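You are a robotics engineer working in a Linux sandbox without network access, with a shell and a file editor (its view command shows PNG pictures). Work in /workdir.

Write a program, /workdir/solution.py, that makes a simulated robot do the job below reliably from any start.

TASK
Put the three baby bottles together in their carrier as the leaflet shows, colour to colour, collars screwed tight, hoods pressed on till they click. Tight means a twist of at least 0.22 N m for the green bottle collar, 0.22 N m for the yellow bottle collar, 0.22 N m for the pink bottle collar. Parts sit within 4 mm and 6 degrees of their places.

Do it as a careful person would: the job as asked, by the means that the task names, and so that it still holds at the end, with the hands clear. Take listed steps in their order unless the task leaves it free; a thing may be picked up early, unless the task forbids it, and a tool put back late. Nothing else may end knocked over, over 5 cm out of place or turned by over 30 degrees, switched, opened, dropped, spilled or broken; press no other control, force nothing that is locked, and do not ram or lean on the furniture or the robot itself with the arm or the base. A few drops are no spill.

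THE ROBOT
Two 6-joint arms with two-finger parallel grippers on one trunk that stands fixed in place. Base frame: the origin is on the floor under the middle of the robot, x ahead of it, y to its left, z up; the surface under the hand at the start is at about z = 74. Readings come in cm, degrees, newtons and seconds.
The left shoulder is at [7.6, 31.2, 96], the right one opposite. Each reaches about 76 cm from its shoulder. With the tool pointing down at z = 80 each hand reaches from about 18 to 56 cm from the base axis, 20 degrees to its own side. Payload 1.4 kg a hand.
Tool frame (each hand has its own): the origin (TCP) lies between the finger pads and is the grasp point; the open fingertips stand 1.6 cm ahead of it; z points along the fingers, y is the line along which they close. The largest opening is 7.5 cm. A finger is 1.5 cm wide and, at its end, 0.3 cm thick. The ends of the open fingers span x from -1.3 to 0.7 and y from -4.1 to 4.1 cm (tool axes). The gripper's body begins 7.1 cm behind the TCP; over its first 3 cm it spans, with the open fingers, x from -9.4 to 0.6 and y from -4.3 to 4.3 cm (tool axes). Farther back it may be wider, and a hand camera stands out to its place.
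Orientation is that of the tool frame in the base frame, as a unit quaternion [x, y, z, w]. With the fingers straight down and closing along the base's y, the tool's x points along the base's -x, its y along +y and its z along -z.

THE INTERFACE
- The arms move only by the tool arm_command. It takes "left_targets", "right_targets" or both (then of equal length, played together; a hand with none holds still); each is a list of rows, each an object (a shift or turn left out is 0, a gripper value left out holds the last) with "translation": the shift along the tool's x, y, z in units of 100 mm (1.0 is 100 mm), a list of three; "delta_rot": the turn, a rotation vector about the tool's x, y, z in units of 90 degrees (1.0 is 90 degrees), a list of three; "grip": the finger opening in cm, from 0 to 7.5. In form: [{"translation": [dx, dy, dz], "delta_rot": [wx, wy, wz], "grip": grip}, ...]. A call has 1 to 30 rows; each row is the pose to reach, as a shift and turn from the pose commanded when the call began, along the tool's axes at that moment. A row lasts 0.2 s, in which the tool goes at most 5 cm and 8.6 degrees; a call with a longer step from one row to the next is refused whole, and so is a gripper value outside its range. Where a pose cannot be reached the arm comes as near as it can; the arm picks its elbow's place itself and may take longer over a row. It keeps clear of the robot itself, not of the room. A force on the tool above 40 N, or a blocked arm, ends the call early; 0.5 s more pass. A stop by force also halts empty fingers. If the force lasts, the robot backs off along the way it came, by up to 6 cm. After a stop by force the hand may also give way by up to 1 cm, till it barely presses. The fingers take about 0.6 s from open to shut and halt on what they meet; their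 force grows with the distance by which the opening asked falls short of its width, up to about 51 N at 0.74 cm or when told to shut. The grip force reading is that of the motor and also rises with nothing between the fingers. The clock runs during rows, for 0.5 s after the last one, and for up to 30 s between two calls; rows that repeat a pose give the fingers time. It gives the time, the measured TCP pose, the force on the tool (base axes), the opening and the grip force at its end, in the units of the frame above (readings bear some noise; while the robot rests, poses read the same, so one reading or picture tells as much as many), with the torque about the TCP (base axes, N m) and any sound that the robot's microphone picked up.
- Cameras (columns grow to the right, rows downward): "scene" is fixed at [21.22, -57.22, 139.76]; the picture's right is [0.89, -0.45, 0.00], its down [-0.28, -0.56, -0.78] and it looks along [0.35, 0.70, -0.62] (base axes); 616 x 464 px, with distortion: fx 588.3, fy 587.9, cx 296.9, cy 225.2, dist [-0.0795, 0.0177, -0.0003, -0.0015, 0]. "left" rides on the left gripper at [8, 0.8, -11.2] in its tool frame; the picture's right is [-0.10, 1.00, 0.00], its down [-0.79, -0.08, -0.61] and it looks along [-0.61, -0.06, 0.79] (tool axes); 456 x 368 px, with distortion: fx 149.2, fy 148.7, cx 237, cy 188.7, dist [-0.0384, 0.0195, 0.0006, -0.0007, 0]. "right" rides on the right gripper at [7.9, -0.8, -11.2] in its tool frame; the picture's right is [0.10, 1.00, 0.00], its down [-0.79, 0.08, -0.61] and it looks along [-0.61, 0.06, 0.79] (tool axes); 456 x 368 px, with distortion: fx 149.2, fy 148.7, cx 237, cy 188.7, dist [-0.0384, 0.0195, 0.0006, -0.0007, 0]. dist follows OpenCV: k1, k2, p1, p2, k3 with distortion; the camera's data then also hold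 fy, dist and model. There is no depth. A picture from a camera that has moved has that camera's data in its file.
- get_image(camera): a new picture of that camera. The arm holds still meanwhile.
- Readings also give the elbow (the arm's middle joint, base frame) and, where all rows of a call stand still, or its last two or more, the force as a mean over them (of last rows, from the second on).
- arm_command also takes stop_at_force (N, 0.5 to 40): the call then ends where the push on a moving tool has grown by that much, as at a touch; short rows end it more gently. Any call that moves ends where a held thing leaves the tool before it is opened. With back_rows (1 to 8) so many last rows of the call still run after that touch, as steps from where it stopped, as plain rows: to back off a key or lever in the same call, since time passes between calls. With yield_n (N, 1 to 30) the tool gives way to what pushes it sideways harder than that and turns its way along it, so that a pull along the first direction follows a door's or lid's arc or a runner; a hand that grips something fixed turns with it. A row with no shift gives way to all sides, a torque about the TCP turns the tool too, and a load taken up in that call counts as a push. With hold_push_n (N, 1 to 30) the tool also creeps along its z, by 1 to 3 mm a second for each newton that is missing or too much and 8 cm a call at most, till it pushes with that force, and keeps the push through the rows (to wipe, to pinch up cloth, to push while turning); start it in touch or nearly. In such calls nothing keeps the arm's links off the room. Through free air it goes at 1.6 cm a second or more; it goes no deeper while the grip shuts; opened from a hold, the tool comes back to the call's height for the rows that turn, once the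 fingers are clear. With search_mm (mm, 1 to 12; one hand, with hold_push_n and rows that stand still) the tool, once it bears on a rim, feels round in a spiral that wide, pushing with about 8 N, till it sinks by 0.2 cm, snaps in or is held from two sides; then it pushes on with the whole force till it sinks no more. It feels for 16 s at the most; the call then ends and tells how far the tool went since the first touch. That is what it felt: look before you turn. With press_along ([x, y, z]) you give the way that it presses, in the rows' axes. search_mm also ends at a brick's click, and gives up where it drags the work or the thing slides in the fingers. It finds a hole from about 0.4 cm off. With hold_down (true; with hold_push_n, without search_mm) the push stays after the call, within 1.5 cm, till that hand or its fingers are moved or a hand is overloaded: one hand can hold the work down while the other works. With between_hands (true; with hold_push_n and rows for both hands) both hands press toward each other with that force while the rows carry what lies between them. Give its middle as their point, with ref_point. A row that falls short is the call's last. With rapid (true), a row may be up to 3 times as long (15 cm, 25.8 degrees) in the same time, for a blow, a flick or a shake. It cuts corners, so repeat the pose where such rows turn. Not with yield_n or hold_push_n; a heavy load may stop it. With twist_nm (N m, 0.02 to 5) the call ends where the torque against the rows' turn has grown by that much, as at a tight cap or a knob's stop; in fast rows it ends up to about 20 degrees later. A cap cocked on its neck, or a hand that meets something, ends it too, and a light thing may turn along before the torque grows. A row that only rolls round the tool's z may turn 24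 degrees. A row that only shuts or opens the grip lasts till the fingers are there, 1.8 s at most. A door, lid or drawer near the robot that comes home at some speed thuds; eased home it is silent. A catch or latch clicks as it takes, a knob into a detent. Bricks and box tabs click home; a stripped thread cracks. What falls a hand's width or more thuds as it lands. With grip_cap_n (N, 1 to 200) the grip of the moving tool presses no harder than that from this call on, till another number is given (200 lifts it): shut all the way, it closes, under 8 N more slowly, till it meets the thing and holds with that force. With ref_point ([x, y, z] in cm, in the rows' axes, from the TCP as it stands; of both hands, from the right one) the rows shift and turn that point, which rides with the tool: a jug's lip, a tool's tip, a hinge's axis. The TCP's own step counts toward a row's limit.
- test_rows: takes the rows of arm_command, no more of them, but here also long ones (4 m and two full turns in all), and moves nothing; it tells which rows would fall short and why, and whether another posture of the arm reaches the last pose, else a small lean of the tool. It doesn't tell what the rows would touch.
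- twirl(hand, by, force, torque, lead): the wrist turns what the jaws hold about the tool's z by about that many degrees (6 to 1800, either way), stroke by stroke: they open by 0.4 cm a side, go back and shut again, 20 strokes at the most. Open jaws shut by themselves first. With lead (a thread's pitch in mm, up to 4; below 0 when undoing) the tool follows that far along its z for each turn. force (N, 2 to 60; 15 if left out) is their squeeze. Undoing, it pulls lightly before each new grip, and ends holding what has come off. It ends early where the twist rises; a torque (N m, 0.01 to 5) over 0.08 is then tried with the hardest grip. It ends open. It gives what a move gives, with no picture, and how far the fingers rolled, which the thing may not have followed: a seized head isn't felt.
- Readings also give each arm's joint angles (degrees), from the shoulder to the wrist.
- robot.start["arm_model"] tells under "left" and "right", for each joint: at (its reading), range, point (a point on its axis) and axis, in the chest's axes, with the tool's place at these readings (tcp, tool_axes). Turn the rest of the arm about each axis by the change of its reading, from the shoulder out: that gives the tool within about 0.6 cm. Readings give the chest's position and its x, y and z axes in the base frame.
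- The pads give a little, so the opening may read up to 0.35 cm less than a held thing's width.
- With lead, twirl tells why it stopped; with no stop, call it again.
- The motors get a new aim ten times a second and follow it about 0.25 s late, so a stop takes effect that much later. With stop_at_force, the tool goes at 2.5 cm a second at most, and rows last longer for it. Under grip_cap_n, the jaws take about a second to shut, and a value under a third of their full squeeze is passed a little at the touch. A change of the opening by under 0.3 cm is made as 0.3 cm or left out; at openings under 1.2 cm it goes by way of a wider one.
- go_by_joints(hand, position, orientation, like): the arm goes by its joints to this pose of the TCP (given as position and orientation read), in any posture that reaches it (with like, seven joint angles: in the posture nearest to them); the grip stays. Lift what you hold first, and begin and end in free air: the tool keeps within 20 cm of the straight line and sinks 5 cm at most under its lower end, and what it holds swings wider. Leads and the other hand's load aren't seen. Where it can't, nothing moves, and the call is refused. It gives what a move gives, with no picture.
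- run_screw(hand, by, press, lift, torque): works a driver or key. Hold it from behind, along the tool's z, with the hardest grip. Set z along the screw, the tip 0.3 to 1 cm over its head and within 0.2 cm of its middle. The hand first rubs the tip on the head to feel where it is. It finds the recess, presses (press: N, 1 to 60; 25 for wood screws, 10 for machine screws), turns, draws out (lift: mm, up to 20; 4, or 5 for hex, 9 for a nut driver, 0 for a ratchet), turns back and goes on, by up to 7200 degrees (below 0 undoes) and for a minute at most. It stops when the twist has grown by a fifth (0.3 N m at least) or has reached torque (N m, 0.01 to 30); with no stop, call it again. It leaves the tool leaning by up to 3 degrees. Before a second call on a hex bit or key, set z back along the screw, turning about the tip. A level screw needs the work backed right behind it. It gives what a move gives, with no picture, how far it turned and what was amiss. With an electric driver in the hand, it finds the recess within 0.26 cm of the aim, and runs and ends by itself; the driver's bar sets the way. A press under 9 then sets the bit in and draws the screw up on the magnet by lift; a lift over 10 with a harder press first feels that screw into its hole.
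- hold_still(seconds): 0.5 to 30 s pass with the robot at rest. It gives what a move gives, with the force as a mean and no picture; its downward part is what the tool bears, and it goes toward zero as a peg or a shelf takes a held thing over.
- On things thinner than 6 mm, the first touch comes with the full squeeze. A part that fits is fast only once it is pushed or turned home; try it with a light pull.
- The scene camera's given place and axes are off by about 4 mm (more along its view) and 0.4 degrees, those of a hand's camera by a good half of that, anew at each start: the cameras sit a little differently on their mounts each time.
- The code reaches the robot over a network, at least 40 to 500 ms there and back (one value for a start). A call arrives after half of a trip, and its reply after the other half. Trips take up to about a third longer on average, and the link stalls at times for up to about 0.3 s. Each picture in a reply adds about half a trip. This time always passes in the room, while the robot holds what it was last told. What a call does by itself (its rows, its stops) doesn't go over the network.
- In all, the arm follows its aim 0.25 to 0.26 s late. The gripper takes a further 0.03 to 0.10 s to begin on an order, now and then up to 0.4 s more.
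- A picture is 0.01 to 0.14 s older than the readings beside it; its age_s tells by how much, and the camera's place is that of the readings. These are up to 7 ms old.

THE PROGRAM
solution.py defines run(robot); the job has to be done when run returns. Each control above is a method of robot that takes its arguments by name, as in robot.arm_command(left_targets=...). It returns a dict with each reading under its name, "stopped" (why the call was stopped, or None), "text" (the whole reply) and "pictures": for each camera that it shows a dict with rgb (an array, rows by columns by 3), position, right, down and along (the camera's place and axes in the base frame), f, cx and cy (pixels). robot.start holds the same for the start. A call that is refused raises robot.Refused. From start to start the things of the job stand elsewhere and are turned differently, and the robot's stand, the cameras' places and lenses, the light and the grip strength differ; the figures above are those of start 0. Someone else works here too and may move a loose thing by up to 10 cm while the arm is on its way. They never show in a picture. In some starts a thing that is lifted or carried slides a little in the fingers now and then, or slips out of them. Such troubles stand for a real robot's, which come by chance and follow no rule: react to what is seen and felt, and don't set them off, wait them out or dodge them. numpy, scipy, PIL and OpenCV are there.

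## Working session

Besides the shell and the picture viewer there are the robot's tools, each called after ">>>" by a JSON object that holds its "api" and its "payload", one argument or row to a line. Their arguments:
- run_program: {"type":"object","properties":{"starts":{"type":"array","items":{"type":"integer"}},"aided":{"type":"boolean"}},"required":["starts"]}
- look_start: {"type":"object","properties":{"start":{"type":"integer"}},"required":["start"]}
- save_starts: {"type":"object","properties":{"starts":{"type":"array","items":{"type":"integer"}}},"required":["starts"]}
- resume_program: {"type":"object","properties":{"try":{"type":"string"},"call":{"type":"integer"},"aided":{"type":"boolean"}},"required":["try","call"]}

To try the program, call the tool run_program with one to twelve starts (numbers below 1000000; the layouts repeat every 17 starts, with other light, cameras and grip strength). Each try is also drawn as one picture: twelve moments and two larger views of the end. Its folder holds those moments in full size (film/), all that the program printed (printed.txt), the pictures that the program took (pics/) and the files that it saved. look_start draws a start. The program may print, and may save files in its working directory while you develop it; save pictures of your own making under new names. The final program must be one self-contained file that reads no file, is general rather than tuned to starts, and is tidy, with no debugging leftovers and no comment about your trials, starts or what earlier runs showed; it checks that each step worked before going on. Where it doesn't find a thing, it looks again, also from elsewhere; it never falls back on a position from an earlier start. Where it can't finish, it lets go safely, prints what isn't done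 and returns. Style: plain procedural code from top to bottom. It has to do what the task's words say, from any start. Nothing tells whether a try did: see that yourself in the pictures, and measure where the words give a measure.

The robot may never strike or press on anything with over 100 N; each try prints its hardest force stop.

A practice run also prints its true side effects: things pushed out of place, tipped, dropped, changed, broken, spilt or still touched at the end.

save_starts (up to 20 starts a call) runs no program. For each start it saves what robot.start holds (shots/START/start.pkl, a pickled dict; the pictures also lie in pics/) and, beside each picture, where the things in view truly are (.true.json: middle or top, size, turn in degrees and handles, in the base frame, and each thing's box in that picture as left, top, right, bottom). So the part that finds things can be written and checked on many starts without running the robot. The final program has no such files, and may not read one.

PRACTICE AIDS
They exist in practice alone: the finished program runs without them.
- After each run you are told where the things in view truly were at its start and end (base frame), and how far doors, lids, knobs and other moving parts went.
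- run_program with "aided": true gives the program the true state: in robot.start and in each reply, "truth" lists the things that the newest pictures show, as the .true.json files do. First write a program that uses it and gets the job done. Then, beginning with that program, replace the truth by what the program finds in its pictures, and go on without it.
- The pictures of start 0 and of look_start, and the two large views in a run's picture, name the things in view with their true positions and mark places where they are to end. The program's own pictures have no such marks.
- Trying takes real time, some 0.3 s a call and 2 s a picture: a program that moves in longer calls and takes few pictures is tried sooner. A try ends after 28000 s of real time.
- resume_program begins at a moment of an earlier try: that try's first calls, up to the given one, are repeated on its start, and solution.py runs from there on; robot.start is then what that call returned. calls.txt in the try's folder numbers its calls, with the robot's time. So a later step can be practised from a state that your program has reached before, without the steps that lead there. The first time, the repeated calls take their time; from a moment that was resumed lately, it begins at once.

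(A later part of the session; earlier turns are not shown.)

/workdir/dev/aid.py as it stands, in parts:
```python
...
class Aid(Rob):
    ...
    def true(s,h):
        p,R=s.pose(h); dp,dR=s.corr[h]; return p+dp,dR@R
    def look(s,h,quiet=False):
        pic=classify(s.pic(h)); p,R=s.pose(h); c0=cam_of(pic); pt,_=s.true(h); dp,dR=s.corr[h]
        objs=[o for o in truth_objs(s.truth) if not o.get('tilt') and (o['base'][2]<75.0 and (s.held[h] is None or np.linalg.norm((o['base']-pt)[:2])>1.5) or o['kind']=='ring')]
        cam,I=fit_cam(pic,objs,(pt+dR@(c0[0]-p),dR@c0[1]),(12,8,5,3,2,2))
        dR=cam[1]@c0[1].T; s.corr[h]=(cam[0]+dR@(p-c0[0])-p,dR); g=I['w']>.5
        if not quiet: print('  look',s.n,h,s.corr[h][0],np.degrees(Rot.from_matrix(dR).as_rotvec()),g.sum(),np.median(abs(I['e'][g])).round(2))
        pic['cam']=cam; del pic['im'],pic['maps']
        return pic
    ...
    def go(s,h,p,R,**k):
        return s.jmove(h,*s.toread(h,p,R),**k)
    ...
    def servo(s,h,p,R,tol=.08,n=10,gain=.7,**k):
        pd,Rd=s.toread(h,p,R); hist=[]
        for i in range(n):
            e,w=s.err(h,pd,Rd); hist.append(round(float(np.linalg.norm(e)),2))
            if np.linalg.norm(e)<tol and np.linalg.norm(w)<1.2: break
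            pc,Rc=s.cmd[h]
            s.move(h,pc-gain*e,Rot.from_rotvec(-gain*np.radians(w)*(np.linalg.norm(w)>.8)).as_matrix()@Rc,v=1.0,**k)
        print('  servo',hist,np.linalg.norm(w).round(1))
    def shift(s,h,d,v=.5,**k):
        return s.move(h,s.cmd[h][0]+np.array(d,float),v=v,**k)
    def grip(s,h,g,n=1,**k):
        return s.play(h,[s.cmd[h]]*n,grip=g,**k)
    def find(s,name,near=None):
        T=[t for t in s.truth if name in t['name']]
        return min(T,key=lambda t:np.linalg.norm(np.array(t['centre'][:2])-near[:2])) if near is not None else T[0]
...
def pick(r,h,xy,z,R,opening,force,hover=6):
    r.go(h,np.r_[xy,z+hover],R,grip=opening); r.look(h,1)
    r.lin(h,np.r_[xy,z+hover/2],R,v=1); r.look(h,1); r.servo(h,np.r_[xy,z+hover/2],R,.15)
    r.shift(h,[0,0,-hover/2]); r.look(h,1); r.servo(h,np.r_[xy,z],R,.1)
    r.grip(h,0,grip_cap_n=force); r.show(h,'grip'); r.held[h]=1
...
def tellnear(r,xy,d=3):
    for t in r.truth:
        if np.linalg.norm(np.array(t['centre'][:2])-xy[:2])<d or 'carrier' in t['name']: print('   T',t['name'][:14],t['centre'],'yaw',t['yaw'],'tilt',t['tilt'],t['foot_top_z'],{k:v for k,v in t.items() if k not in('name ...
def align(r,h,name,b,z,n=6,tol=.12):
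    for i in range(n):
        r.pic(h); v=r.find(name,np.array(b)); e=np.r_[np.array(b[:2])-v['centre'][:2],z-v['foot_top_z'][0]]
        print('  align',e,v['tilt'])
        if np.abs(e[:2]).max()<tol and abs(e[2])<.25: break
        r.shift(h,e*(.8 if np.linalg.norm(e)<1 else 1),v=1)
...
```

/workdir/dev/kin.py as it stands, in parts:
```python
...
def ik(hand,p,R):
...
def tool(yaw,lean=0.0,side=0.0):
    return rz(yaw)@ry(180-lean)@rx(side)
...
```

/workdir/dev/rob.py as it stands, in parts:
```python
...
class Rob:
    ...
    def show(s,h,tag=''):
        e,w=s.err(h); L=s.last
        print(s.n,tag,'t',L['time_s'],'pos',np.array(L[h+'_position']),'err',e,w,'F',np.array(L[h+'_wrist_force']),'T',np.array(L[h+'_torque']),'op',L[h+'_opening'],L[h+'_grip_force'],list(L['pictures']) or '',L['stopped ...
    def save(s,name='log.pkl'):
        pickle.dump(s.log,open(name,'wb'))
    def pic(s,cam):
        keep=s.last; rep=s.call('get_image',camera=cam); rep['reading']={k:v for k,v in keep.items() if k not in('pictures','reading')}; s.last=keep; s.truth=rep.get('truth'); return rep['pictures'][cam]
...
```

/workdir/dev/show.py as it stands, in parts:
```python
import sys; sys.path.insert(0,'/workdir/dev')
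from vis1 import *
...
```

```bash
cd /workdir; cat runs/012_start4/calls.txt | sed -n '85,135p' | cut -c1-200; cat runs/012_start4/printed.txt | cut -c1-220 | head -70
```

```text
85 77.3 s arm_command
86 78.1 s arm_command
87 78.8 s arm_command
88 79.6 s arm_command
89 80.4 s arm_command
90 80.4 s get_image
91 81.5 s arm_command
92 83.1 s arm_command
93 83.2 s get_image
94 84.9 s arm_command
95 86.7 s arm_command
96 86.8 s get_image
97 88.4 s arm_command
98 88.5 s get_image
99 89.4 s arm_command
100 90.2 s arm_command
101 92.0 s arm_command
102 92.0 s get_image
103 93.0 s arm_command
104 93.8 s arm_command
105 94.5 s arm_command
106 95.3 s arm_command
107 96.1 s arm_command
108 98.4 s arm_command
109 98.5 s get_image
110 100.8 s arm_command
111 102.4 s arm_command
112 102.4 s get_image
113 102.7 s get_image
114 103.9 s arm_command
115 103.9 s get_image
116 104.7 s arm_command
117 104.8 s get_image
118 104.9 s get_image
119 105.7 s arm_command
120 105.7 s get_image
121 106.5 s arm_command
122 107.3 s arm_command
123 108.0 s arm_command
124 108.1 s get_image
125 109.3 s arm_command
126 110.8 s arm_command
127 110.9 s get_image
128 112.9 s arm_command
129 114.6 s arm_command
130 114.7 s get_image
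131 116.0 s arm_command
132 116.1 s get_image
133 117.8 s arm_command
134 117.9 s get_image
135 118.8 s arm_command
  look 1 left [ 0.63  0.28 -0.35] [ 1.78  2.2  -1.6 ] 599 0.33
  servo [0.69, 0.19, 0.07] 0.2
  servo [0.23, 0.12, 0.17, 0.11, 0.16, 0.08] 0.1
16 grip t 98.4 pos [29.59  3.58 76.81] err [-0.44  0.13  0.22] [0.34 0.13 0.  ] F [-0.2 -1.5  0.6] T [ 0.02 -0.08 -0.01] op 1.97 2.8  
  look 17 left [ 0.77  0.57 -0.35] [ 3.    1.01 -1.82] 383 0.36
17  t 98.4 pos [29.59  3.58 76.81] err [-0.44  0.13  0.22] [0.34 0.13 0.  ] F [-0.2 -1.5  0.6] T [ 0.02 -0.08 -0.01] op 1.97 2.8  
   T bottle carrier [38.3, 11.3, 75.9] yaw -89.0 tilt 0 [74.0, 77.8] 
   T teat [30.4, 4.3, 76.1] yaw -16.0 tilt 1 [74.0, 78.2] 
  look 20 left [ 0.53  0.26 -0.24] [ 1.91  2.47 -1.47] 538 0.26
  align [ 0.6  0.  -2.1] 3
  align [ 0.1  0.1 -0.5] 2
  align [-0.1  0.1 -0.1] 2
  align [-0.1  0.1 -0.8] 2
  align [ 0.1  0.  -0.1] 2
29  t 106.5 pos [37.51 19.03 89.26] err [-0.42  0.14  0.35] [ 0.39  0.2  -0.08] F [-0.5 -0.4  2.3] T [0.08 0.02 0.04] op 1.97 2.7  
30  t 107.3 pos [37.46 19.09 88.96] err [-0.47  0.2   0.35] [ 0.52  0.31 -0.09] F [-2.6 -0.2  2.3] T [0.07 0.01 0.03] op 1.97 2.9  
31  t 108.0 pos [37.56 19.1  88.68] err [-0.37  0.21  0.37] [ 0.39  0.2  -0.08] F [-0.6 -0.7  2.5] T [0.1  0.02 0.05] op 1.97 2.9  
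  look 32 left [ 0.49  0.16 -0.12] [ 1.83  2.47 -1.83] 534 0.33
   T bottle carrier [38.3, 11.3, 75.9] yaw -89.0 tilt 0 [74.0, 77.8] 
   T green sleeved  [38.0, 19.3, 80.3] yaw -63.0 tilt 0 [74.7, 85.9] 
   T vent tube [38.1, 19.3, 81.9] yaw -71.0 tilt 0 [77.4, 86.4] 
   T teat [38.1, 19.4, 88.2] yaw 4.0 tilt 2 [86.0, 90.4] 
  look 35 left [ 0.61  0.2  -0.32] [ 1.79  2.17 -1.81] 584 0.32
   T bottle carrier [38.3, 11.3, 75.9] yaw -89.0 tilt 0 [74.0, 77.8] 
   T green sleeved  [38.0, 19.3, 80.3] yaw -63.0 tilt 0 [74.7, 85.9] 
   T vent tube [38.1, 19.3, 81.9] yaw -71.0 tilt 0 [77.4, 86.4] 
   T teat [38.0, 19.4, 88.1] yaw 4.0 tilt 0 [86.0, 90.2] 
  look 38 right [ 0.47 -0.24 -0.01] [-0.92  1.16  0.28] 496 0.25
  servo [0.47, 0.25, 0.2, 0.15, 0.18, 0.19, 0.1] 0.6
  servo [0.37, 0.31, 0.34, 0.13, 0.19, 0.12, 0.05] 0.5
57 grip t 131.4 pos [ 41.97 -20.55  76.06] err [-0.15 -0.56 -0.21] [-1.11  0.66 -1.21] F [-4.8 -1.8  0.6] T [-0.05 -0.05 -0.02] op 4.58 15.2  
  look 60 right [ 0.57 -0.51 -0.04] [-1.8   0.67  0.48] 352 0.27
STOPPED stopped in row 1 (right hand): the force on the tool passed its limit at 42 N (the readings are from after the stop); the commanded pose is now the measured one
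  servo [1.69, 1.26, 1.08, 0.89, 0.83, 1.14, 1.07, 0.99, 1.0, 0.88] 2.0
  look 76 left [ 0.73  0.34 -0.47] [ 2.53  1.51 -2.01] 535 0.22
  servo [0.26, 0.03] 0.5
  servo [0.16, 0.13, 0.08] 0.5
86 grip t 162.8 pos [35.84 -3.   76.44] err [0.23 0.23 0.52] [ 0.62 -0.3   0.08] F [-0.2  0.2  4.4] T [ 0.16 -0.07 -0.02] op 4.52 13.6  
  look 89 left [ 0.45  0.13 -0.16] [ 2.22  2.93 -1.3 ] 404 0.32
  align [ 0.4  0.3 -1.7] 3
  align [ 0.1  0.1 -0.5] 3
  align [ 0.   0.1 -0.1] 3
  align [ 0.   0.1 -3.1] 3
  align [ 0.  -0.2 -0.1] 3
  align [-0.1 -0.2  0. ] 3
  align [ 0.  -0.2  0. ] 3
  align [0. 0. 0.] 3
104  t 174.0 pos [37.51 19.07 90.09] err [-0.32  0.41  0.27] [ 0.67  0.32 -0.15] F [-0.5  0.3  2.1] T [ 0.02 -0.05 -0.02] op 4.52 13.0  
105  t 174.8 pos [37.61 18.99 89.64] err [-0.22  0.33  0.12] [ 0.59 -0.01 -0.14] F [-0.1  2.   2.4] T [ 0.06  0.03 -0.05] op 4.51 13.3  
106  t 175.5 pos [37.62 18.99 89.33] err [-0.21  0.33  0.11] [ 0.48  0.01 -0.25] F [-0.2  0.7  2.1] T [ 0.06  0.02 -0.04] op 4.51 12.9  
107  t 176.3 pos [37.56 18.97 89.04] err [-0.27  0.31  0.12] [ 0.48  0.01 -0.25] F [0.1 1.3 1.9] T [ 0.05  0.02 -0.02] op 4.51 12.9  
  look 108 left [ 0.53  0.28 -0.21] [ 1.83  2.45 -1.6 ] 427 0.31
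   T bottle carrier [38.7, 12.5, 75.9] yaw -88.0 tilt 0 [74.0, 77.8] 
   T green sleeved  [38.3, 20.4, 80.3] yaw -62.0 tilt 1 [74.7, 86.0] 
   T vent tube [38.3, 20.2, 81.9] yaw -69.0 tilt 1 [77.4, 86.5] 
   T teat [38.3, 20.0, 88.1] yaw 4.0 tilt 1 [86.0, 90.3] 
   T green bottle c [38.1, 19.3, 88.2] yaw 104.0 tilt 2 [86.7, 89.6] 
109  t 177.3 pos [37.59 19.13 88.85] err [-0.24  0.47  0.23] [ 0.92 -0.1  -0.13] F [0.6 0.8 6.4] T [ 0.06 -0.02 -0.04] op 4.51 13.0  
110  t 178.1 pos [37.57 19.14 88.7 ] err [-0.26  0.48  0.38] [ 1.06 -0.01 -0.13] F [-0.6  1.4  9. ] T [ 0.12 -0.09 -0.02] op 4.52 13.3  
111  t 178.8 pos [37.5  19.15 88.6 ] err [-0.33  0.49  0.58] [ 1.2   0.07 -0.25] F [ 2.   0.  14.6] T [ 0.13  0.   -0.03] op 4.52 13.5  
112  t 179.6 pos [37.53 19.22 88.27] err [-0.3   0.56  0.55] [ 1.34  0.15 -0.25] F [-0.5  1.6 13.5] T [ 0.21 -0.04 -0.01] op 4.54 14.9  
  look 113 left [0.52 0.28 0.06] [ 1.84  2.16 -1.6 ] 425 0.32
   T bottle carrier [38.7, 12.5, 75.9] yaw -88.0 tilt 0 [74.0, 77.8] 
   T green sleeved  [38.3, 20.5, 80.3] yaw -62.0 tilt 0 [74.7, 85.9] 
   T vent tube [38.3, 20.3, 81.9] yaw -68.0 tilt 0 [77.4, 86.4] 
   T teat [38.3, 20.2, 88.1] yaw 5.0 tilt 0 [86.0, 90.2] 
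   T green bottle c [38.1, 19.6, 87.9] yaw 105.0 tilt 0 [86.6, 89.3] 
114  t 180.6 pos [37.49 19.21 88.06] err [-0.34  0.55  0.64] [ 1.36  0.26 -0.14] F [-0.3  0.9 16. ] T [ 0.2  -0.03 -0.04] op 4.54 14.2  
115  t 181.3 pos [37.48 19.21 87.94] err [-0.35  0.55  0.82] [ 1.53  0.46 -0.14] F [ 1.5  0.9 19.5] T [ 0.18 -0.04 -0.05] op 4.52 13.4  
116  t 182.1 pos [37.39 19.36 87.83] err [-0.44  0.7   1.01] [ 1.89  0.48 -0.14] F [ 2.5 -0.5 23.4] T [ 0.25 -0.16 -0.01] op 4.52 13.9  
```

View /workdir/runs/012_start4/film.png

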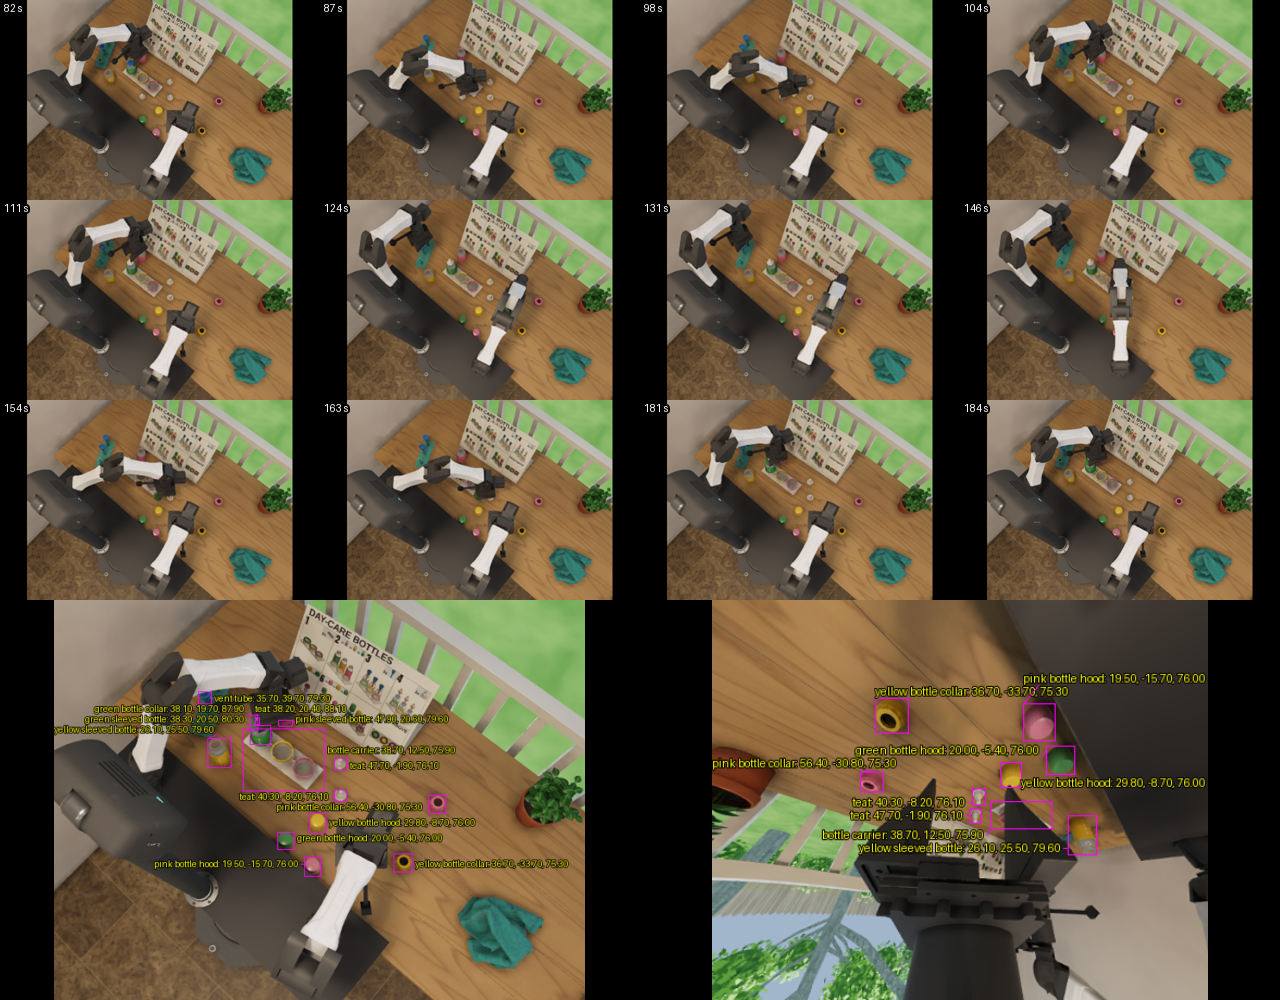

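```bash
cd /workdir; sed -n '176,184p' runs/012_start4/calls.txt; cat > solution.py <<'E'
import sys, os
sys.path.insert(0,'/workdir/dev')
import numpy as np
from aid import *
def run(robot):
    r=Aid(robot)
    try: main(r)
    finally: r.save()
def main(r):
    h='left'; r.held[h]=1; r.look(h); b=np.array(r.find('green sleeved')['centre']); tellnear(r,b)
    v=r.find('green bottle collar'); 
    # level the collar
    R=tool(-30); p,_=r.true(h); r.servo(h,p,R,.1)
    align(r,h,'green bottle collar',b,91)
    align(r,h,'green bottle collar',b,87.5)
    for i in range(16):
        r.shift(h,[0,0,-.3]); r.show(h)
        if i%2==1: r.pic(h); tellnear(r,b)
        if r.last['left_wrist_force'][2]>12: break
    r.shift(h,[0,0,0])
E
```

```text
176 159.8 s arm_command
177 160.6 s arm_command
178 162.8 s arm_command
179 165.1 s arm_command
180 166.9 s arm_command
181 166.9 s get_image
182 167.2 s get_image
183 168.2 s arm_command
184 168.2 s get_image
```

>>> {"api": "resume_program", "payload": {
  "try": "012_start4",
  "call": 180,
  "aided": true
}}

```text
start 4: the program ran to its end; ended at 197 s after 51 calls; force stops 1, the hardest at 42 N; side effects: none; picture: runs/013_start4/film.png
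truly, at the start (base frame, cm): bottle carrier middle [38.3, 11.3, 75.9], turned -89.0 degrees; green sleeved bottle middle [27.0, 13.0, 79.6], turned -83.0 degrees; vent tube middle [29.8, 36.9, 79.3], turned -64.0 degrees; teat middle [40.3, -8.2, 76.1], turned 87.0 degrees; yellow sleeved bottle middle [26.1, 25.5, 79.6], turned -51.0 degrees; vent tube middle [35.7, 39.7, 79.3], turned -64.0 degrees; teat middle [47.7, -1.9, 76.1], turned 100.0 degrees; pink sleeved bottle middle [47.9, 20.6, 79.6], turned 73.0 degrees; vent tube middle [41.5, 42.5, 79.3], turned -64.0 degrees; teat middle [30.4, 4.2, 76.1], turned -15.0 degrees; green bottle collar middle [42.1, -20.8, 75.3], turned 89.0 degrees; green bottle hood middle [20.0, -5.4, 76.0], turned -134.0 degrees; yellow bottle collar middle [36.7, -33.7, 75.3], turned -71.0 degrees; yellow bottle hood middle [29.8, -8.7, 76.0], turned 160.0 degrees; pink bottle collar middle [56.4, -30.8, 75.3], turned -25.0 degrees; pink bottle hood middle [19.5, -15.7, 76.0], turned 61.0 degrees
truly, at the end (base frame, cm): bottle carrier middle [38.7, 12.5, 75.9], turned -88.0 degrees; green sleeved bottle middle [38.3, 20.5, 80.3], turned -62.0 degrees; vent tube middle [38.3, 20.6, 81.9], turned -73.0 degrees; teat middle [40.3, -8.2, 76.1], turned 87.0 degrees; yellow sleeved bottle middle [26.1, 25.5, 79.6], turned -51.0 degrees; vent tube middle [35.7, 39.7, 79.3], turned -64.0 degrees; teat middle [47.7, -1.9, 76.1], turned 100.0 degrees; pink sleeved bottle middle [47.9, 20.6, 79.6], turned 73.0 degrees; vent tube middle [41.5, 42.5, 79.3], turned -64.0 degrees; teat middle [38.2, 20.6, 88.1], turned -2.0 degrees; green bottle collar middle [39.6, -2.1, 75.3], turned 107.0 degrees; green bottle hood middle [20.0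, -5.4, 76.0], turned -134.0 degrees; yellow bottle collar middle [36.7, -33.7, 75.3], turned -71.0 degrees; yellow bottle hood middle [29.8, -8.7, 76.0], turned 160.0 degrees; pink bottle collar middle [56.4, -30.8, 75.3], turned -25.0 degrees; pink bottle hood middle [19.5, -15.7, 76.0], turned 61.0 degrees
248.41 -168.08] [ 0.12 -2.55 -0.49] F [6.  1.9 2. ] T [0.04 0.08 0.02] op 0.0 40.3  
   T bottle carrier [38.7, 12.5, 75.9] yaw -88.0 tilt 0 [74.0, 77.8] 
   T green sleeved  [38.3, 20.5, 80.3] yaw -62.0 tilt 0 [74.7, 85.9] 
   T vent tube [38.3, 20.6, 81.9] yaw -73.0 tilt 0 [77.4, 86.4] 
   T teat [38.2, 20.6, 88.1] yaw -2.0 tilt 0 [86.0, 90.2] 
39  t 190.1 pos [ 35.68  41.74 101.44] err [  14.1  -248.39 -168.  ] [ 0.21 -2.69 -0.48] F [5.3 0.7 3.6] T [0.02 0.07 0.05] op 0.0 40.2  
40  t 190.9 pos [ 35.7   41.76 101.15] err [  14.12 -248.37 -167.99] [ 0.21 -2.69 -0.48] F [5.5 1.9 2.2] T [0.03 0.03 0.  ] op 0.0 40.1  
   T bottle carrier [38.7, 12.5, 75.9] yaw -88.0 tilt 0 [74.0, 77.8] 
   T green sleeved  [38.3, 20.5, 80.3] yaw -62.0 tilt 0 [74.7, 85.9] 
   T vent tube [38.3, 20.6, 81.9] yaw -73.0 tilt 0 [77.4, 86.4] 
   T teat [38.2, 20.6, 88.1] yaw -2.0 tilt 0 [86.0, 90.2] 
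42  t 191.8 pos [ 35.71  41.78 100.86] err [  14.13 -248.35 -167.98] [ 0.1  -2.66 -0.35] F [6.3 1.1 1.7] T [0.05 0.08 0.02] op 0.0 39.8  
43  t 192.5 pos [ 35.75  41.77 100.52] err [  14.17 -248.36 -168.02] [ 0.21 -2.69 -0.48] F [3.4 1.6 1.2] T [0.03 0.06 0.04] op 0.0 40.0  
   T bottle carrier [38.7, 12.5, 75.9] yaw -88.0 tilt 0 [74.0, 77.8] 
   T green sleeved  [38.3, 20.5, 80.3] yaw -62.0 tilt 0 [74.7, 85.9] 
   T vent tube [38.3, 20.6, 81.9] yaw -73.0 tilt 0 [77.4, 86.4] 
   T teat [38.2, 20.6, 88.1] yaw -2.0 tilt 0 [86.0, 90.2] 
45  t 193.4 pos [ 35.69  41.78 100.24] err [  14.11 -248.35 -168.  ] [ 0.1  -2.66 -0.35] F [6.  2.2 2.4] T [0.04 0.09 0.02] op 0.0 40.0  
46  t 194.1 pos [35.62 41.79 99.95] err [  14.04 -248.34 -167.99] [ 0.1  -2.66 -0.35] F [5.6 1.9 2.1] T [0.04 0.07 0.04] op 0.0 39.9  
   T bottle carrier [38.7, 12.5, 75.9] yaw -88.0 tilt 0 [74.0, 77.8] 
   T green sleeved  [38.3, 20.5, 80.3] yaw -62.0 tilt 0 [74.7, 85.9] 
   T vent tube [38.3, 20.6, 81.9] yaw -73.0 tilt 0 [77.4, 86.4] 
   T teat [38.2, 20.6, 88.1] yaw -2.0 tilt 0 [86.0, 90.2] 
48  t 195.0 pos [35.65 41.81 99.66] err [  14.07 -248.32 -167.98] [ 0.21 -2.69 -0.35] F [4.9 0.9 1.9] T [0.01 0.06 0.04] op 0.0 40.2  
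49  t 195.8 pos [35.62 41.75 99.37] err [  14.04 -248.38 -167.97] [ 0.21 -2.69 -0.35] F [4.8 1.4 2.3] T [0.05 0.1  0.01] op 0.0 40.1  
   T bottle carrier [38.7, 12.5, 75.9] yaw -88.0 tilt 0 [74.0, 77.8] 
   T green sleeved  [38.3, 20.5, 80.3] yaw -62.0 tilt 0 [74.7, 85.9] 
   T vent tube [38.3, 20.6, 81.9] yaw -73.0 tilt 0 [77.4, 86.4] 
   T teat [38.2, 20.6, 88.1] yaw -2.0 tilt 0 [86.0, 90.2]
```

```bash
cd /workdir; head -40 runs/013_start4/printed.txt | cut -c1-220; sed -n '85,200p' runs/013_start4/calls.txt | tr '\n' ';' | cut -c1-3000; python3 - <<'E'
import pickle
L=pickle.load(open('/workdir/runs/013_start4/log.pkl','rb'))
print(L[0]['text'])
E
```

```text
  look 1 left [ 0.39  0.19 -0.27] [ 2.1   2.83 -1.31] 602 0.36
   T bottle carrier [38.7, 12.5, 75.9] yaw -88.0 tilt 0 [74.0, 77.8] 
   T green sleeved  [38.3, 20.5, 80.3] yaw -62.0 tilt 0 [74.7, 85.9] 
   T vent tube [38.3, 20.6, 81.9] yaw -70.0 tilt 0 [77.4, 86.4] 
   T teat [38.3, 20.7, 88.1] yaw 6.0 tilt 0 [86.0, 90.2] 
  servo [0.0, 0.08] 0.9
  align [-1.3 22.6 17. ] 0
  align [-1.3 22.6 17. ] 0
  align [-1.3 22.6 17. ] 0
  align [-1.3 22.6 17. ] 0
  align [-1.3 22.6 17. ] 0
  align [-1.3 22.6 17. ] 0
  align [-1.3 22.6 13.5] 0
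  align [-1.3 22.6 13.5] 0
  align [-1.3 22.6 13.5] 0
  align [-1.3 22.6 13.5] 0
  align [-1.3 22.6 13.5] 0
  align [-1.3 22.6 13.5] 0
27  t 183.7 pos [ 35.92  41.88 103.79] err [  14.34 -248.25 -168.05] [ 0.31 -3.19 -0.11] F [4.9 0.3 2.4] T [ 0.07 -0.05  0.03] op 0.0 40.3  
28  t 184.4 pos [ 35.62  41.83 103.49] err [  14.04 -248.3  -168.05] [ 0.09 -2.66 -0.24] F [4.7 1.4 2.3] T [0.05 0.05 0.07] op 0.0 40.5  
   T bottle carrier [38.7, 12.5, 75.9] yaw -88.0 tilt 0 [74.0, 77.8] 
   T green sleeved  [38.3, 20.5, 80.3] yaw -62.0 tilt 0 [74.7, 85.9] 
   T vent tube [38.3, 20.6, 81.9] yaw -73.0 tilt 0 [77.4, 86.4] 
   T teat [38.2, 20.6, 88.1] yaw -2.0 tilt 0 [86.0, 90.2] 
30  t 185.3 pos [ 35.62  41.76 103.22] err [  14.04 -248.37 -168.02] [ 0.12 -2.55 -0.35] F [6.3 1.3 3.5] T [0.03 0.07 0.01] op 0.0 40.3  
31  t 186.0 pos [ 35.66  41.83 102.94] err [  14.08 -248.3  -168.  ] [ 0.12 -2.55 -0.24] F [6.2 1.3 2.8] T [0.01 0.08 0.04] op 0.0 40.4  
   T bottle carrier [38.7, 12.5, 75.9] yaw -88.0 tilt 0 [74.0, 77.8] 
   T green sleeved  [38.3, 20.5, 80.3] yaw -62.0 tilt 0 [74.7, 85.9] 
   T vent tube [38.3, 20.6, 81.9] yaw -73.0 tilt 0 [77.4, 86.4] 
   T teat [38.2, 20.6, 88.1] yaw -2.0 tilt 0 [86.0, 90.2] 
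33  t 186.9 pos [ 35.65  41.77 102.64] err [  14.07 -248.36 -168.  ] [ 0.1  -2.66 -0.35] F [6.2 1.7 2.7] T [0.06 0.07 0.02] op 0.0 39.5  
34  t 187.6 pos [ 35.64  41.71 102.26] err [  14.06 -248.42 -168.08] [ 0.1  -2.67 -0.49] F [4.7 1.9 2.3] T [0.01 0.07 0.01] op 0.0 40.3  
   T bottle carrier [38.7, 12.5, 75.9] yaw -88.0 tilt 0 [74.0, 77.8] 
   T green sleeved  [38.3, 20.5, 80.3] yaw -62.0 tilt 0 [74.7, 85.9] 
   T vent tube [38.3, 20.6, 81.9] yaw -73.0 tilt 0 [77.4, 86.4] 
   T teat [38.2, 20.6, 88.1] yaw -2.0 tilt 0 [86.0, 90.2] 
36  t 188.5 pos [ 35.69  41.69 101.96] err [  14.11 -248.44 -168.08] [ 0.13 -2.56 -0.6 ] F [6.  2.5 2.8] T [0.03 0.07 0.02] op 0.0 40.1  
37  t 189.3 pos [ 35.62  41.72 101.66] err [  14.04 -248.41 -168.08] [ 0.12 -2.55 -0.49] F [6.  1.9 2. ] T [0.04 0.08 0.02] op 0.0 40.3  
   T bottle carrier [38.7, 12.5, 75.9] yaw -88.0 tilt 0 [74.0, 77.8] 
   T green sleeved  [38.3, 20.5, 80.3] yaw -62.0 tilt 0 [74.7, 85.9] 
85 77.3 s arm_command;86 78.1 s arm_command;87 78.8 s arm_command;88 79.6 s arm_command;89 80.4 s arm_command;90 80.4 s get_image;91 81.5 s arm_command;92 83.1 s arm_command;93 83.2 s get_image;94 84.9 s arm_command;95 86.7 s arm_command;96 86.8 s get_image;97 88.4 s arm_command;98 88.5 s get_image;99 89.4 s arm_command;100 90.2 s arm_command;101 92.0 s arm_command;102 92.0 s get_image;103 93.0 s arm_command;104 93.8 s arm_command;105 94.5 s arm_command;106 95.3 s arm_command;107 96.1 s arm_command;108 98.4 s arm_command;109 98.5 s get_image;110 100.8 s arm_command;111 102.4 s arm_command;112 102.4 s get_image;113 102.7 s get_image;114 103.9 s arm_command;115 103.9 s get_image;116 104.7 s arm_command;117 104.8 s get_image;118 104.9 s get_image;119 105.7 s arm_command;120 105.7 s get_image;121 106.5 s arm_command;122 107.3 s arm_command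;123 108.0 s arm_command;124 108.1 s get_image;125 109.3 s arm_command;126 110.8 s arm_command;127 110.9 s get_image;128 112.9 s arm_command;129 114.6 s arm_command;130 114.7 s get_image;131 116.0 s arm_command;132 116.1 s get_image;133 117.8 s arm_command;134 117.9 s get_image;135 118.8 s arm_command;136 119.6 s arm_command;137 120.4 s arm_command;138 121.1 s arm_command;139 121.9 s arm_command;140 122.7 s arm_command;141 124.5 s arm_command;142 124.5 s get_image;143 125.4 s arm_command;144 126.2 s arm_command;145 127.0 s arm_command;146 127.7 s arm_command;147 128.5 s arm_command;148 129.3 s arm_command;149 131.4 s arm_command;150 132.9 s arm_command;151 134.7 s arm_command;152 134.7 s get_image;153 136.7 s arm_command;154 137.7 s arm_command;155 138.4 s arm_command;156 139.2 s arm_command;157 140.1 s arm_command;158 141.1 s arm_command;159 141.9 s arm_command;160 142.7 s arm_command;161 143.4 s arm_command;162 144.2 s arm_command;163 145.0 s arm_command;164 145.9 s arm_command;165 147.7 s arm_command;166 150.3 s arm_command;167 152.8 s arm_command;168 152.9 s get_image;169 154.5 s arm_command;170 154.5 s get_image;171 156.1 s arm_command;172 156.1 s get_image;173 157.1 s arm_command;174 158.8 s arm_command;175 158.9 s get_image;176 159.8 s arm_command;177 160.6 s arm_command;178 162.8 s arm_command;179 164.9 s arm_command;180 166.7 s arm_command;181 166.7 s get_image;182 167.7 s arm_command;183 167.7 s get_image;184 173.3 s arm_command;185 173.4 s get_image;186 174.2 s arm_command;187 174.3 s get_image;188 175.1 s arm_command;189 175.1 s get_image;190 175.9 s arm_command;191 176.0 s get_image;192 176.8 s arm_command;193 176.8 s get_image;194 177.7 s arm_command;195 177.8 s get_image;196 178.6 s arm_command;197 178.7 s get_image;198 179.4 s arm_command;199 179.5 s get_image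;200 180.3 s arm_command;
time_s: 166.7
left_position: [37.18, 18.93, 89.14]
left_orientation: [0.238, 0.971, -0.015, 0.009]
left_wrist_force: [4.7, -1.5, 0.0]
left_torque: [0.02, -0.01, 0.06]
left_opening: 0.0
left_grip_force: 40.3
left_joint angles: [19.8, 23.8, 0.0, 95.7, 59.2, 88.4, -7.7]
left_elbow: [17.89, 25.7, 120.1]
right_position: [24.96, -25.14, 94.62]
right_orientation: [-0.331, 0.929, 0.055, 0.154]
right_wrist_force: [0.8, 0.1, 0.0]
right_torque: [0.0, 0.0, -0.01]
right_opening: 6.47
right_grip_force: 0.0
right_joint angles: [12.8, -24.3, 0.0, 130.8, 56.6, 81.8, -25.1]
right_elbow: [-2.59, -32.01, 120.1]
left joints allow a turn about the tool's z of: [110.0, -130.0]
chest position: [0.0, -0.02, 95.97]
chest axes: [[1.0, 0.0, 0.0], [0.0, 1.0, 0.0], [0.0, 0.0, 1.0]]
stops so far: 1, the hardest at 42 N
```

View /workdir/runs/013_start4/film.png

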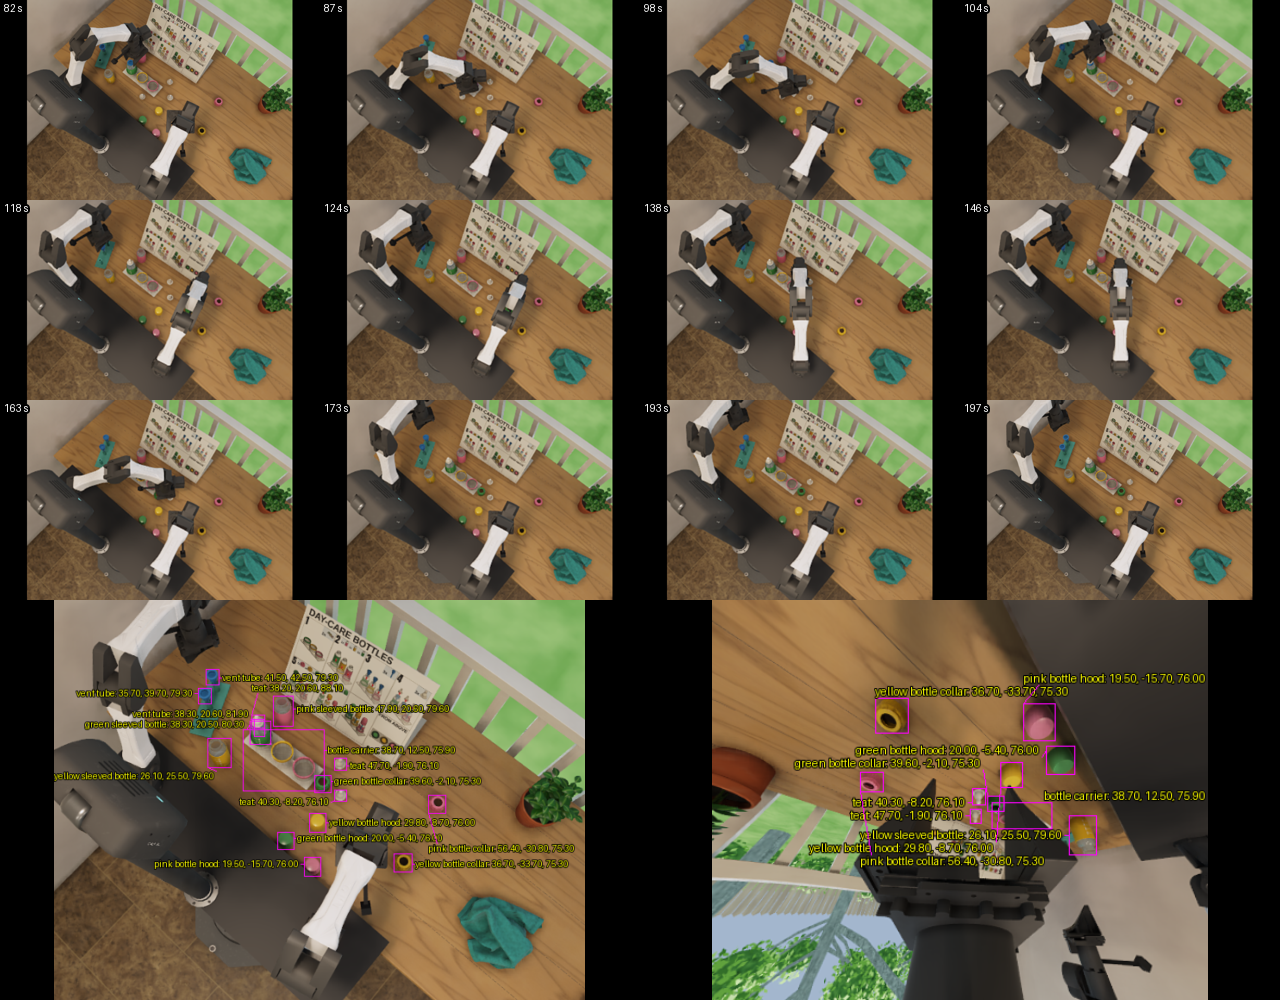

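```bash
cd /workdir; cat > solution.py <<'E'
import sys, os
sys.path.insert(0,'/workdir/dev')
import numpy as np
from aid import *
def run(robot):
    r=Aid(robot)
    try: main(r)
    finally: r.save()
def main(r):
    h='left'; r.shift(h,[0,0,7],v=2); r.grip(h,6.5); r.look(h); b=np.array(r.find('green sleeved')['centre']); tellnear(r,b)
    R=tool(-80); r.go(h,[39.6,-2,95],R); r.look(h); c=r.find('green bottle collar')['centre']
    pick(r,h,c[:2],76.0,R,6.5,15)
    r.shift(h,[0,0,21],v=2); R=tool(-30); r.go(h,[b[0],b[1],96],R); r.look(h)
    align(r,h,'green bottle collar',b,91)
    align(r,h,'green bottle collar',b,87.5)
    for i in range(16):
        r.shift(h,[0,0,-.3]); r.show(h)
        if i%2==1: r.pic(h); tellnear(r,b)
        if r.last['left_wrist_force'][2]>12: break
    r.shift(h,[0,0,0])
E
```

```text
(no output)
```

>>> {"api": "resume_program", "payload": {
  "try": "013_start4",
  "call": 180,
  "aided": true
}}

```text
start 4: the program crashed; ended at 169 s after 3 calls; force stops 0; side effects: none; picture: runs/014_start4/film.png
truly, at the start (base frame, cm): bottle carrier middle [38.3, 11.3, 75.9], turned -89.0 degrees; green sleeved bottle middle [27.0, 13.0, 79.6], turned -83.0 degrees; vent tube middle [29.8, 36.9, 79.3], turned -64.0 degrees; teat middle [40.3, -8.2, 76.1], turned 87.0 degrees; yellow sleeved bottle middle [26.1, 25.5, 79.6], turned -51.0 degrees; vent tube middle [35.7, 39.7, 79.3], turned -64.0 degrees; teat middle [47.7, -1.9, 76.1], turned 100.0 degrees; pink sleeved bottle middle [47.9, 20.6, 79.6], turned 73.0 degrees; vent tube middle [41.5, 42.5, 79.3], turned -64.0 degrees; teat middle [30.4, 4.2, 76.1], turned -15.0 degrees; green bottle collar middle [42.1, -20.8, 75.3], turned 89.0 degrees;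 green bottle hood middle [20.0, -5.4, 76.0], turned -134.0 degrees; yellow bottle collar middle [36.7, -33.7, 75.3], turned -71.0 degrees; yellow bottle hood middle [29.8, -8.7, 76.0], turned 160.0 degrees; pink bottle collar middle [56.4, -30.8, 75.3], turned -25.0 degrees; pink bottle hood middle [19.5, -15.7, 76.0], turned 61.0 degrees
truly, at the end (base frame, cm): bottle carrier middle [38.7, 12.5, 75.9], turned -88.0 degrees; green sleeved bottle middle [38.3, 20.5, 80.3], turned -62.0 degrees; vent tube middle [38.3, 20.6, 81.9], turned -70.0 degrees; teat middle [40.3, -8.2, 76.1], turned 87.0 degrees; yellow sleeved bottle middle [26.1, 25.5, 79.6], turned -51.0 degrees; vent tube middle [35.7, 39.7, 79.3], turned -64.0 degrees; teat middle [47.7, -1.9, 76.1], turned 100.0 degrees; pink sleeved bottle middle [47.9, 20.6, 79.6], turned 73.0 degrees; vent tube middle [41.5, 42.5, 79.3], turned -64.0 degrees; teat middle [38.3, 20.7, 88.1], turned 6.0 degrees; green bottle collar middle [39.6, -2.1, 75.3], turned 107.0 degrees; green bottle hood middle [20.0, -5.4, 76.0], turned -134.0 degrees; yellow bottle collar middle [36.7, -33.7, 75.3], turned -71.0 degrees; yellow bottle hood middle [29.8, -8.7, 76.0], turned 160.0 degrees; pink bottle collar middle [56.4, -30.8, 75.3], turned -25.0 degrees; pink bottle hood middle [19.5, -15.7, 76.0], turned 61.0 degrees
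  look 3 left [ 0.53  0.06 -0.27] [ 1.93  2.4  -1.79] 464 0.33
   T bottle carrier [38.7, 12.5, 75.9] yaw -88.0 tilt 0 [74.0, 77.8] 
   T green sleeved  [38.3, 20.5, 80.3] yaw -62.0 tilt 0 [74.7, 85.9] 
   T vent tube [38.3, 20.6, 81.9] yaw -70.0 tilt 0 [77.4, 86.4] 
   T teat [38.3, 20.7, 88.1] yaw 6.0 tilt 0 [86.0, 90.2] 
Traceback (most recent call last):
  File "solution.py", line 7, in run
    try: main(r)
         ~~~~^^^
  File "solution.py", line 11, in main
    R=tool(-80); r.go(h,[39.6,-2,95],R); r.look(h); c=r.find('green bottle collar')['centre']
                 ~~~~^^^^^^^^^^^^^^^^^^
  File "/workdir/dev/aid.py", line 20, in go
    return s.jmove(h,*s.toread(h,p,R),**k)
           ~~~~~~~^^^^^^^^^^^^^^^^^^^^^^^^
  File "/workdir/dev/rob.py", line 45, in jmove
    assert margin(q1)>-8,(p,q1)
           ^^^^^^^^^^^^^
AssertionError: (array([39.07, -2.06, 95.27]), None)
```

```bash
cd /workdir; cat runs/014_start4/printed.txt | cut -c1-220; tail -5 runs/014_start4/calls.txt
```

```text
  look 3 left [ 0.53  0.06 -0.27] [ 1.93  2.4  -1.79] 464 0.33
   T bottle carrier [38.7, 12.5, 75.9] yaw -88.0 tilt 0 [74.0, 77.8] 
   T green sleeved  [38.3, 20.5, 80.3] yaw -62.0 tilt 0 [74.7, 85.9] 
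   T vent tube [38.3, 20.6, 81.9] yaw -70.0 tilt 0 [77.4, 86.4] 
   T teat [38.3, 20.7, 88.1] yaw 6.0 tilt 0 [86.0, 90.2] 
Traceback (most recent call last):
  File "solution.py", line 7, in run
    try: main(r)
         ~~~~^^^
  File "solution.py", line 11, in main
    R=tool(-80); r.go(h,[39.6,-2,95],R); r.look(h); c=r.find('green bottle collar')['centre']
                 ~~~~^^^^^^^^^^^^^^^^^^
  File "/workdir/dev/aid.py", line 20, in go
    return s.jmove(h,*s.toread(h,p,R),**k)
           ~~~~~~~^^^^^^^^^^^^^^^^^^^^^^^^
  File "/workdir/dev/rob.py", line 45, in jmove
    assert margin(q1)>-8,(p,q1)
           ^^^^^^^^^^^^^
AssertionError: (array([39.07, -2.06, 95.27]), None)
179 164.9 s arm_command
180 166.7 s arm_command
181 168.0 s arm_command
182 169.2 s arm_command
183 169.2 s get_image
```

```bash
cd /workdir/dev; python3 - <<'E'
from kin import *
np.set_printoptions(precision=1,suppress=True)
for p,y in [([39.6,-2,82],-80),([39.6,-2,76],-80),([39.6,-2,86],-80),([37,8,92],-60),([36,10,94],-60),([38.3,20.5,96],-30)]:
    print(p,y,ik('left',np.array(p),tool(y)))
for y in range(-170,120,20): print(y,ik('left',np.array([38.3,20.5,87]),tool(y)))
E
cd /workdir; python3 - <<'E'
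s=open('solution.py').read()
s=s.replace("R=tool(-80); r.go(h,[39.6,-2,95],R); r.look(h);","R=tool(-80); r.go(h,[36,8,94],tool(-60)); r.go(h,[39.6,-2,84],R); r.look(h);")
s=s.replace("r.shift(h,[0,0,21],v=2);","r.shift(h,[0,0,8],v=2); r.go(h,[36,8,94],tool(-60));")
open('solution.py','w').write(s)
E
```

```text
[39.6, -2, 82] -80 [ 46.6  60.4  50.1  69.4  90.  -33.4]
[39.6, -2, 76] -80 [ 46.6  64.7  55.9  59.5  90.  -33.4]
[39.6, -2, 86] -80 [ 46.6  59.7  42.4  77.9  90.  -33.4]
[37, 8, 92] -60 [ 37.9  34.3  73.4  72.2  90.  -22.1]
[36, 10, 94] -60 [ 36.5  29.1  77.   73.9  90.  -23.5]
[38.3, 20.5, 96] -30 [ 18.  24.  80.  76.  90. -12.]
-170 [  20.2   11.   118.3   50.7   90.  -149.8]
-150 [  22.3   13.   115.8   51.2   90.  -127.7]
-130 [  23.6   15.8  112.3   51.9   90.  -106.4]
-110 [ 23.9  18.8 108.2  53.   90.  -86.1]
-90 [ 23.3  21.8 104.1  54.1  90.  -66.7]
-70 [ 22.   24.4 100.3  55.3  90.  -48. ]
-50 [ 20.1  26.3  97.4  56.2  90.  -29.9]
-30 [ 18.   27.5  95.7  56.8  90.  -12. ]
-10 [15.7 27.6 95.5 56.9 90.   5.7]
10 [13.4 26.8 96.7 56.5 90.  23.4]
30 [11.4 25.2 99.2 55.7 90.  41.4]
50 [  9.9  22.8 102.7  54.6  90.   59.9]
70 [  9.   19.9 106.7  53.4  90.   79. ]
90 [  9.   16.8 110.9  52.3  90.   99. ]
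110 [  9.9  14.  114.6  51.4  90.  119.9]
```

>>> {"api": "resume_program", "payload": {
  "try": "013_start4",
  "call": 180,
  "aided": true
}}

```text
start 4: the program ran to its end; ended at 201 s after 47 calls; force stops 0; side effects: dc green collar is still touched; picture: runs/015_start4/film.png
truly, at the start (base frame, cm): bottle carrier middle [38.3, 11.3, 75.9], turned -89.0 degrees; green sleeved bottle middle [27.0, 13.0, 79.6], turned -83.0 degrees; vent tube middle [29.8, 36.9, 79.3], turned -64.0 degrees; teat middle [40.3, -8.2, 76.1], turned 87.0 degrees; yellow sleeved bottle middle [26.1, 25.5, 79.6], turned -51.0 degrees; vent tube middle [35.7, 39.7, 79.3], turned -64.0 degrees; teat middle [47.7, -1.9, 76.1], turned 100.0 degrees; pink sleeved bottle middle [47.9, 20.6, 79.6], turned 73.0 degrees; vent tube middle [41.5, 42.5, 79.3], turned -64.0 degrees; teat middle [30.4, 4.2, 76.1], turned -15.0 degrees; green bottle collar middle [42.1, -20.8, 75.3], turned 89.0 degrees; green bottle hood middle [20.0, -5.4, 76.0], turned -134.0 degrees; yellow bottle collar middle [36.7, -33.7, 75.3], turned -71.0 degrees; yellow bottle hood middle [29.8, -8.7, 76.0], turned 160.0 degrees; pink bottle collar middle [56.4, -30.8, 75.3], turned -25.0 degrees; pink bottle hood middle [19.5, -15.7, 76.0], turned 61.0 degrees
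truly, at the end (base frame, cm): bottle carrier middle [38.7, 12.5, 75.9], turned -87.0 degrees; green sleeved bottle middle [38.3, 20.5, 80.3], turned -59.0 degrees; vent tube middle [38.3, 20.4, 81.9], turned -67.0 degrees; teat middle [40.3, -8.2, 76.1], turned 87.0 degrees; yellow sleeved bottle middle [26.1, 25.5, 79.6], turned -51.0 degrees; vent tube middle [35.7, 39.7, 79.3], turned -64.0 degrees; teat middle [47.7, -1.9, 76.1], turned 100.0 degrees; pink sleeved bottle middle [47.9, 20.6, 79.6], turned 73.0 degrees; vent tube middle [41.5, 42.5, 79.3], turned -64.0 degrees; teat middle [38.4, 20.6, 88.1], turned 11.0 degrees; green bottle collar middle [38.3, 20.6, 86.6], turned 161.0 degrees; green bottle hood middle [20.0, -5.4, 76.0], turned -134.0 degrees; yellow bottle collar middle [36.7, -33.7, 75.3], turned -71.0 degrees; yellow bottle hood middle [29.8, -8.7, 76.0], turned 160.0 degrees; pink bottle collar middle [56.4, -30.8, 75.3], turned -25.0 degrees; pink bottle hood middle [19.5, -15.7, 76.0], turned 61.0 degrees
.1] yaw 6.0 tilt 0 [86.0, 90.2] 
   T green bottle c [38.5, 20.6, 88.5] yaw 157.0 tilt 2 [87.1, 89.9] 
35  t 194.4 pos [37.97 20.47 88.7 ] err [ 0.21 -0.02  0.29] [-0.69 -0.73 -0.55] F [-2.1 -0.6  0.9] T [0.08 0.01 0.  ] op 4.59 14.5  
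36  t 195.2 pos [38.   20.53 88.54] err [0.24 0.04 0.43] [-0.58 -0.76 -0.55] F [-1.6  0.5  4.5] T [0.04 0.07 0.05] op 4.59 15.1  
   T bottle carrier [38.7, 12.5, 75.9] yaw -88.0 tilt 0 [74.0, 77.8] 
   T green sleeved  [38.3, 20.5, 80.3] yaw -62.0 tilt 0 [74.7, 85.9] 
   T vent tube [38.3, 20.6, 81.9] yaw -70.0 tilt 0 [77.4, 86.4] 
   T teat [38.3, 20.8, 88.2] yaw 6.0 tilt 5 [85.9, 90.5] 
   T green bottle c [38.5, 20.6, 88.0] yaw 157.0 tilt 2 [86.6, 89.4] 
38  t 196.0 pos [38.   20.49 88.37] err [ 0.24 -0.    0.56] [-0.58 -0.76 -0.69] F [0.7 0.1 9.5] T [ 0.13  0.1  -0.02] op 4.59 14.3  
39  t 196.8 pos [37.93 20.51 87.81] err [0.17 0.02 0.3 ] [-0.56 -0.65 -0.69] F [-0.9 -0.3  1.7] T [0.09 0.01 0.01] op 4.59 14.5  
   T bottle carrier [38.7, 12.5, 75.9] yaw -88.0 tilt 0 [74.0, 77.8] 
   T green sleeved  [38.3, 20.5, 80.3] yaw -62.0 tilt 0 [74.7, 85.9] 
   T vent tube [38.3, 20.6, 81.9] yaw -71.0 tilt 0 [77.4, 86.4] 
   T teat [38.4, 20.6, 88.1] yaw 5.0 tilt 0 [86.0, 90.2] 
   T green bottle c [38.5, 20.6, 87.3] yaw 158.0 tilt 7 [85.7, 89.0] 
41  t 197.7 pos [37.9  20.48 87.59] err [ 0.14 -0.01  0.38] [-0.67 -0.63 -0.69] F [-0.7  0.   3.4] T [0.06 0.02 0.  ] op 4.58 14.4  
42  t 198.4 pos [37.86 20.46 87.31] err [ 0.1  -0.03  0.4 ] [-0.67 -0.63 -0.69] F [-2.1  0.5  4.9] T [ 0.02 -0.04 -0.01] op 4.58 14.0  
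   T bottle carrier [38.7, 12.5, 75.9] yaw -88.0 tilt 0 [74.0, 77.8] 
   T green sleeved  [38.3, 20.5, 80.3] yaw -62.0 tilt 0 [74.7, 85.9] 
   T vent tube [38.3, 20.6, 81.9] yaw -71.0 tilt 0 [77.4, 86.4] 
   T teat [38.4, 20.6, 88.1] yaw 5.0 tilt 0 [86.0, 90.2] 
   T green bottle c [38.4, 20.6, 86.8] yaw 158.0 tilt 7 [85.2, 88.5] 
44  t 199.3 pos [37.81 20.4  87.08] err [ 0.05 -0.09  0.47] [-0.67 -0.63 -0.81] F [0.4 0.3 9.3] T [ 0.06 -0.08 -0.01] op 4.58 14.2  
45  t 200.1 pos [37.71 20.48 87.04] err [-0.05 -0.01  0.73] [-0.58 -0.3  -0.81] F [ 1.7 -1.  13.3] T [ 0.16 -0.08 -0.01] op 4.58 13.8  
   T bottle carrier [38.7, 12.5, 75.9] yaw -87.0 tilt 0 [74.0, 77.8] 
   T green sleeved  [38.3, 20.5, 80.3] yaw -59.0 tilt 1 [74.7, 86.0] 
   T vent tube [38.3, 20.4, 81.9] yaw -67.0 tilt 1 [77.4, 86.5] 
   T teat [38.4, 20.6, 88.1] yaw 11.0 tilt 1 [86.0, 90.3] 
   T green bottle c [38.3, 20.6, 86.6] yaw 161.0 tilt 1 [85.3, 88.0]
```

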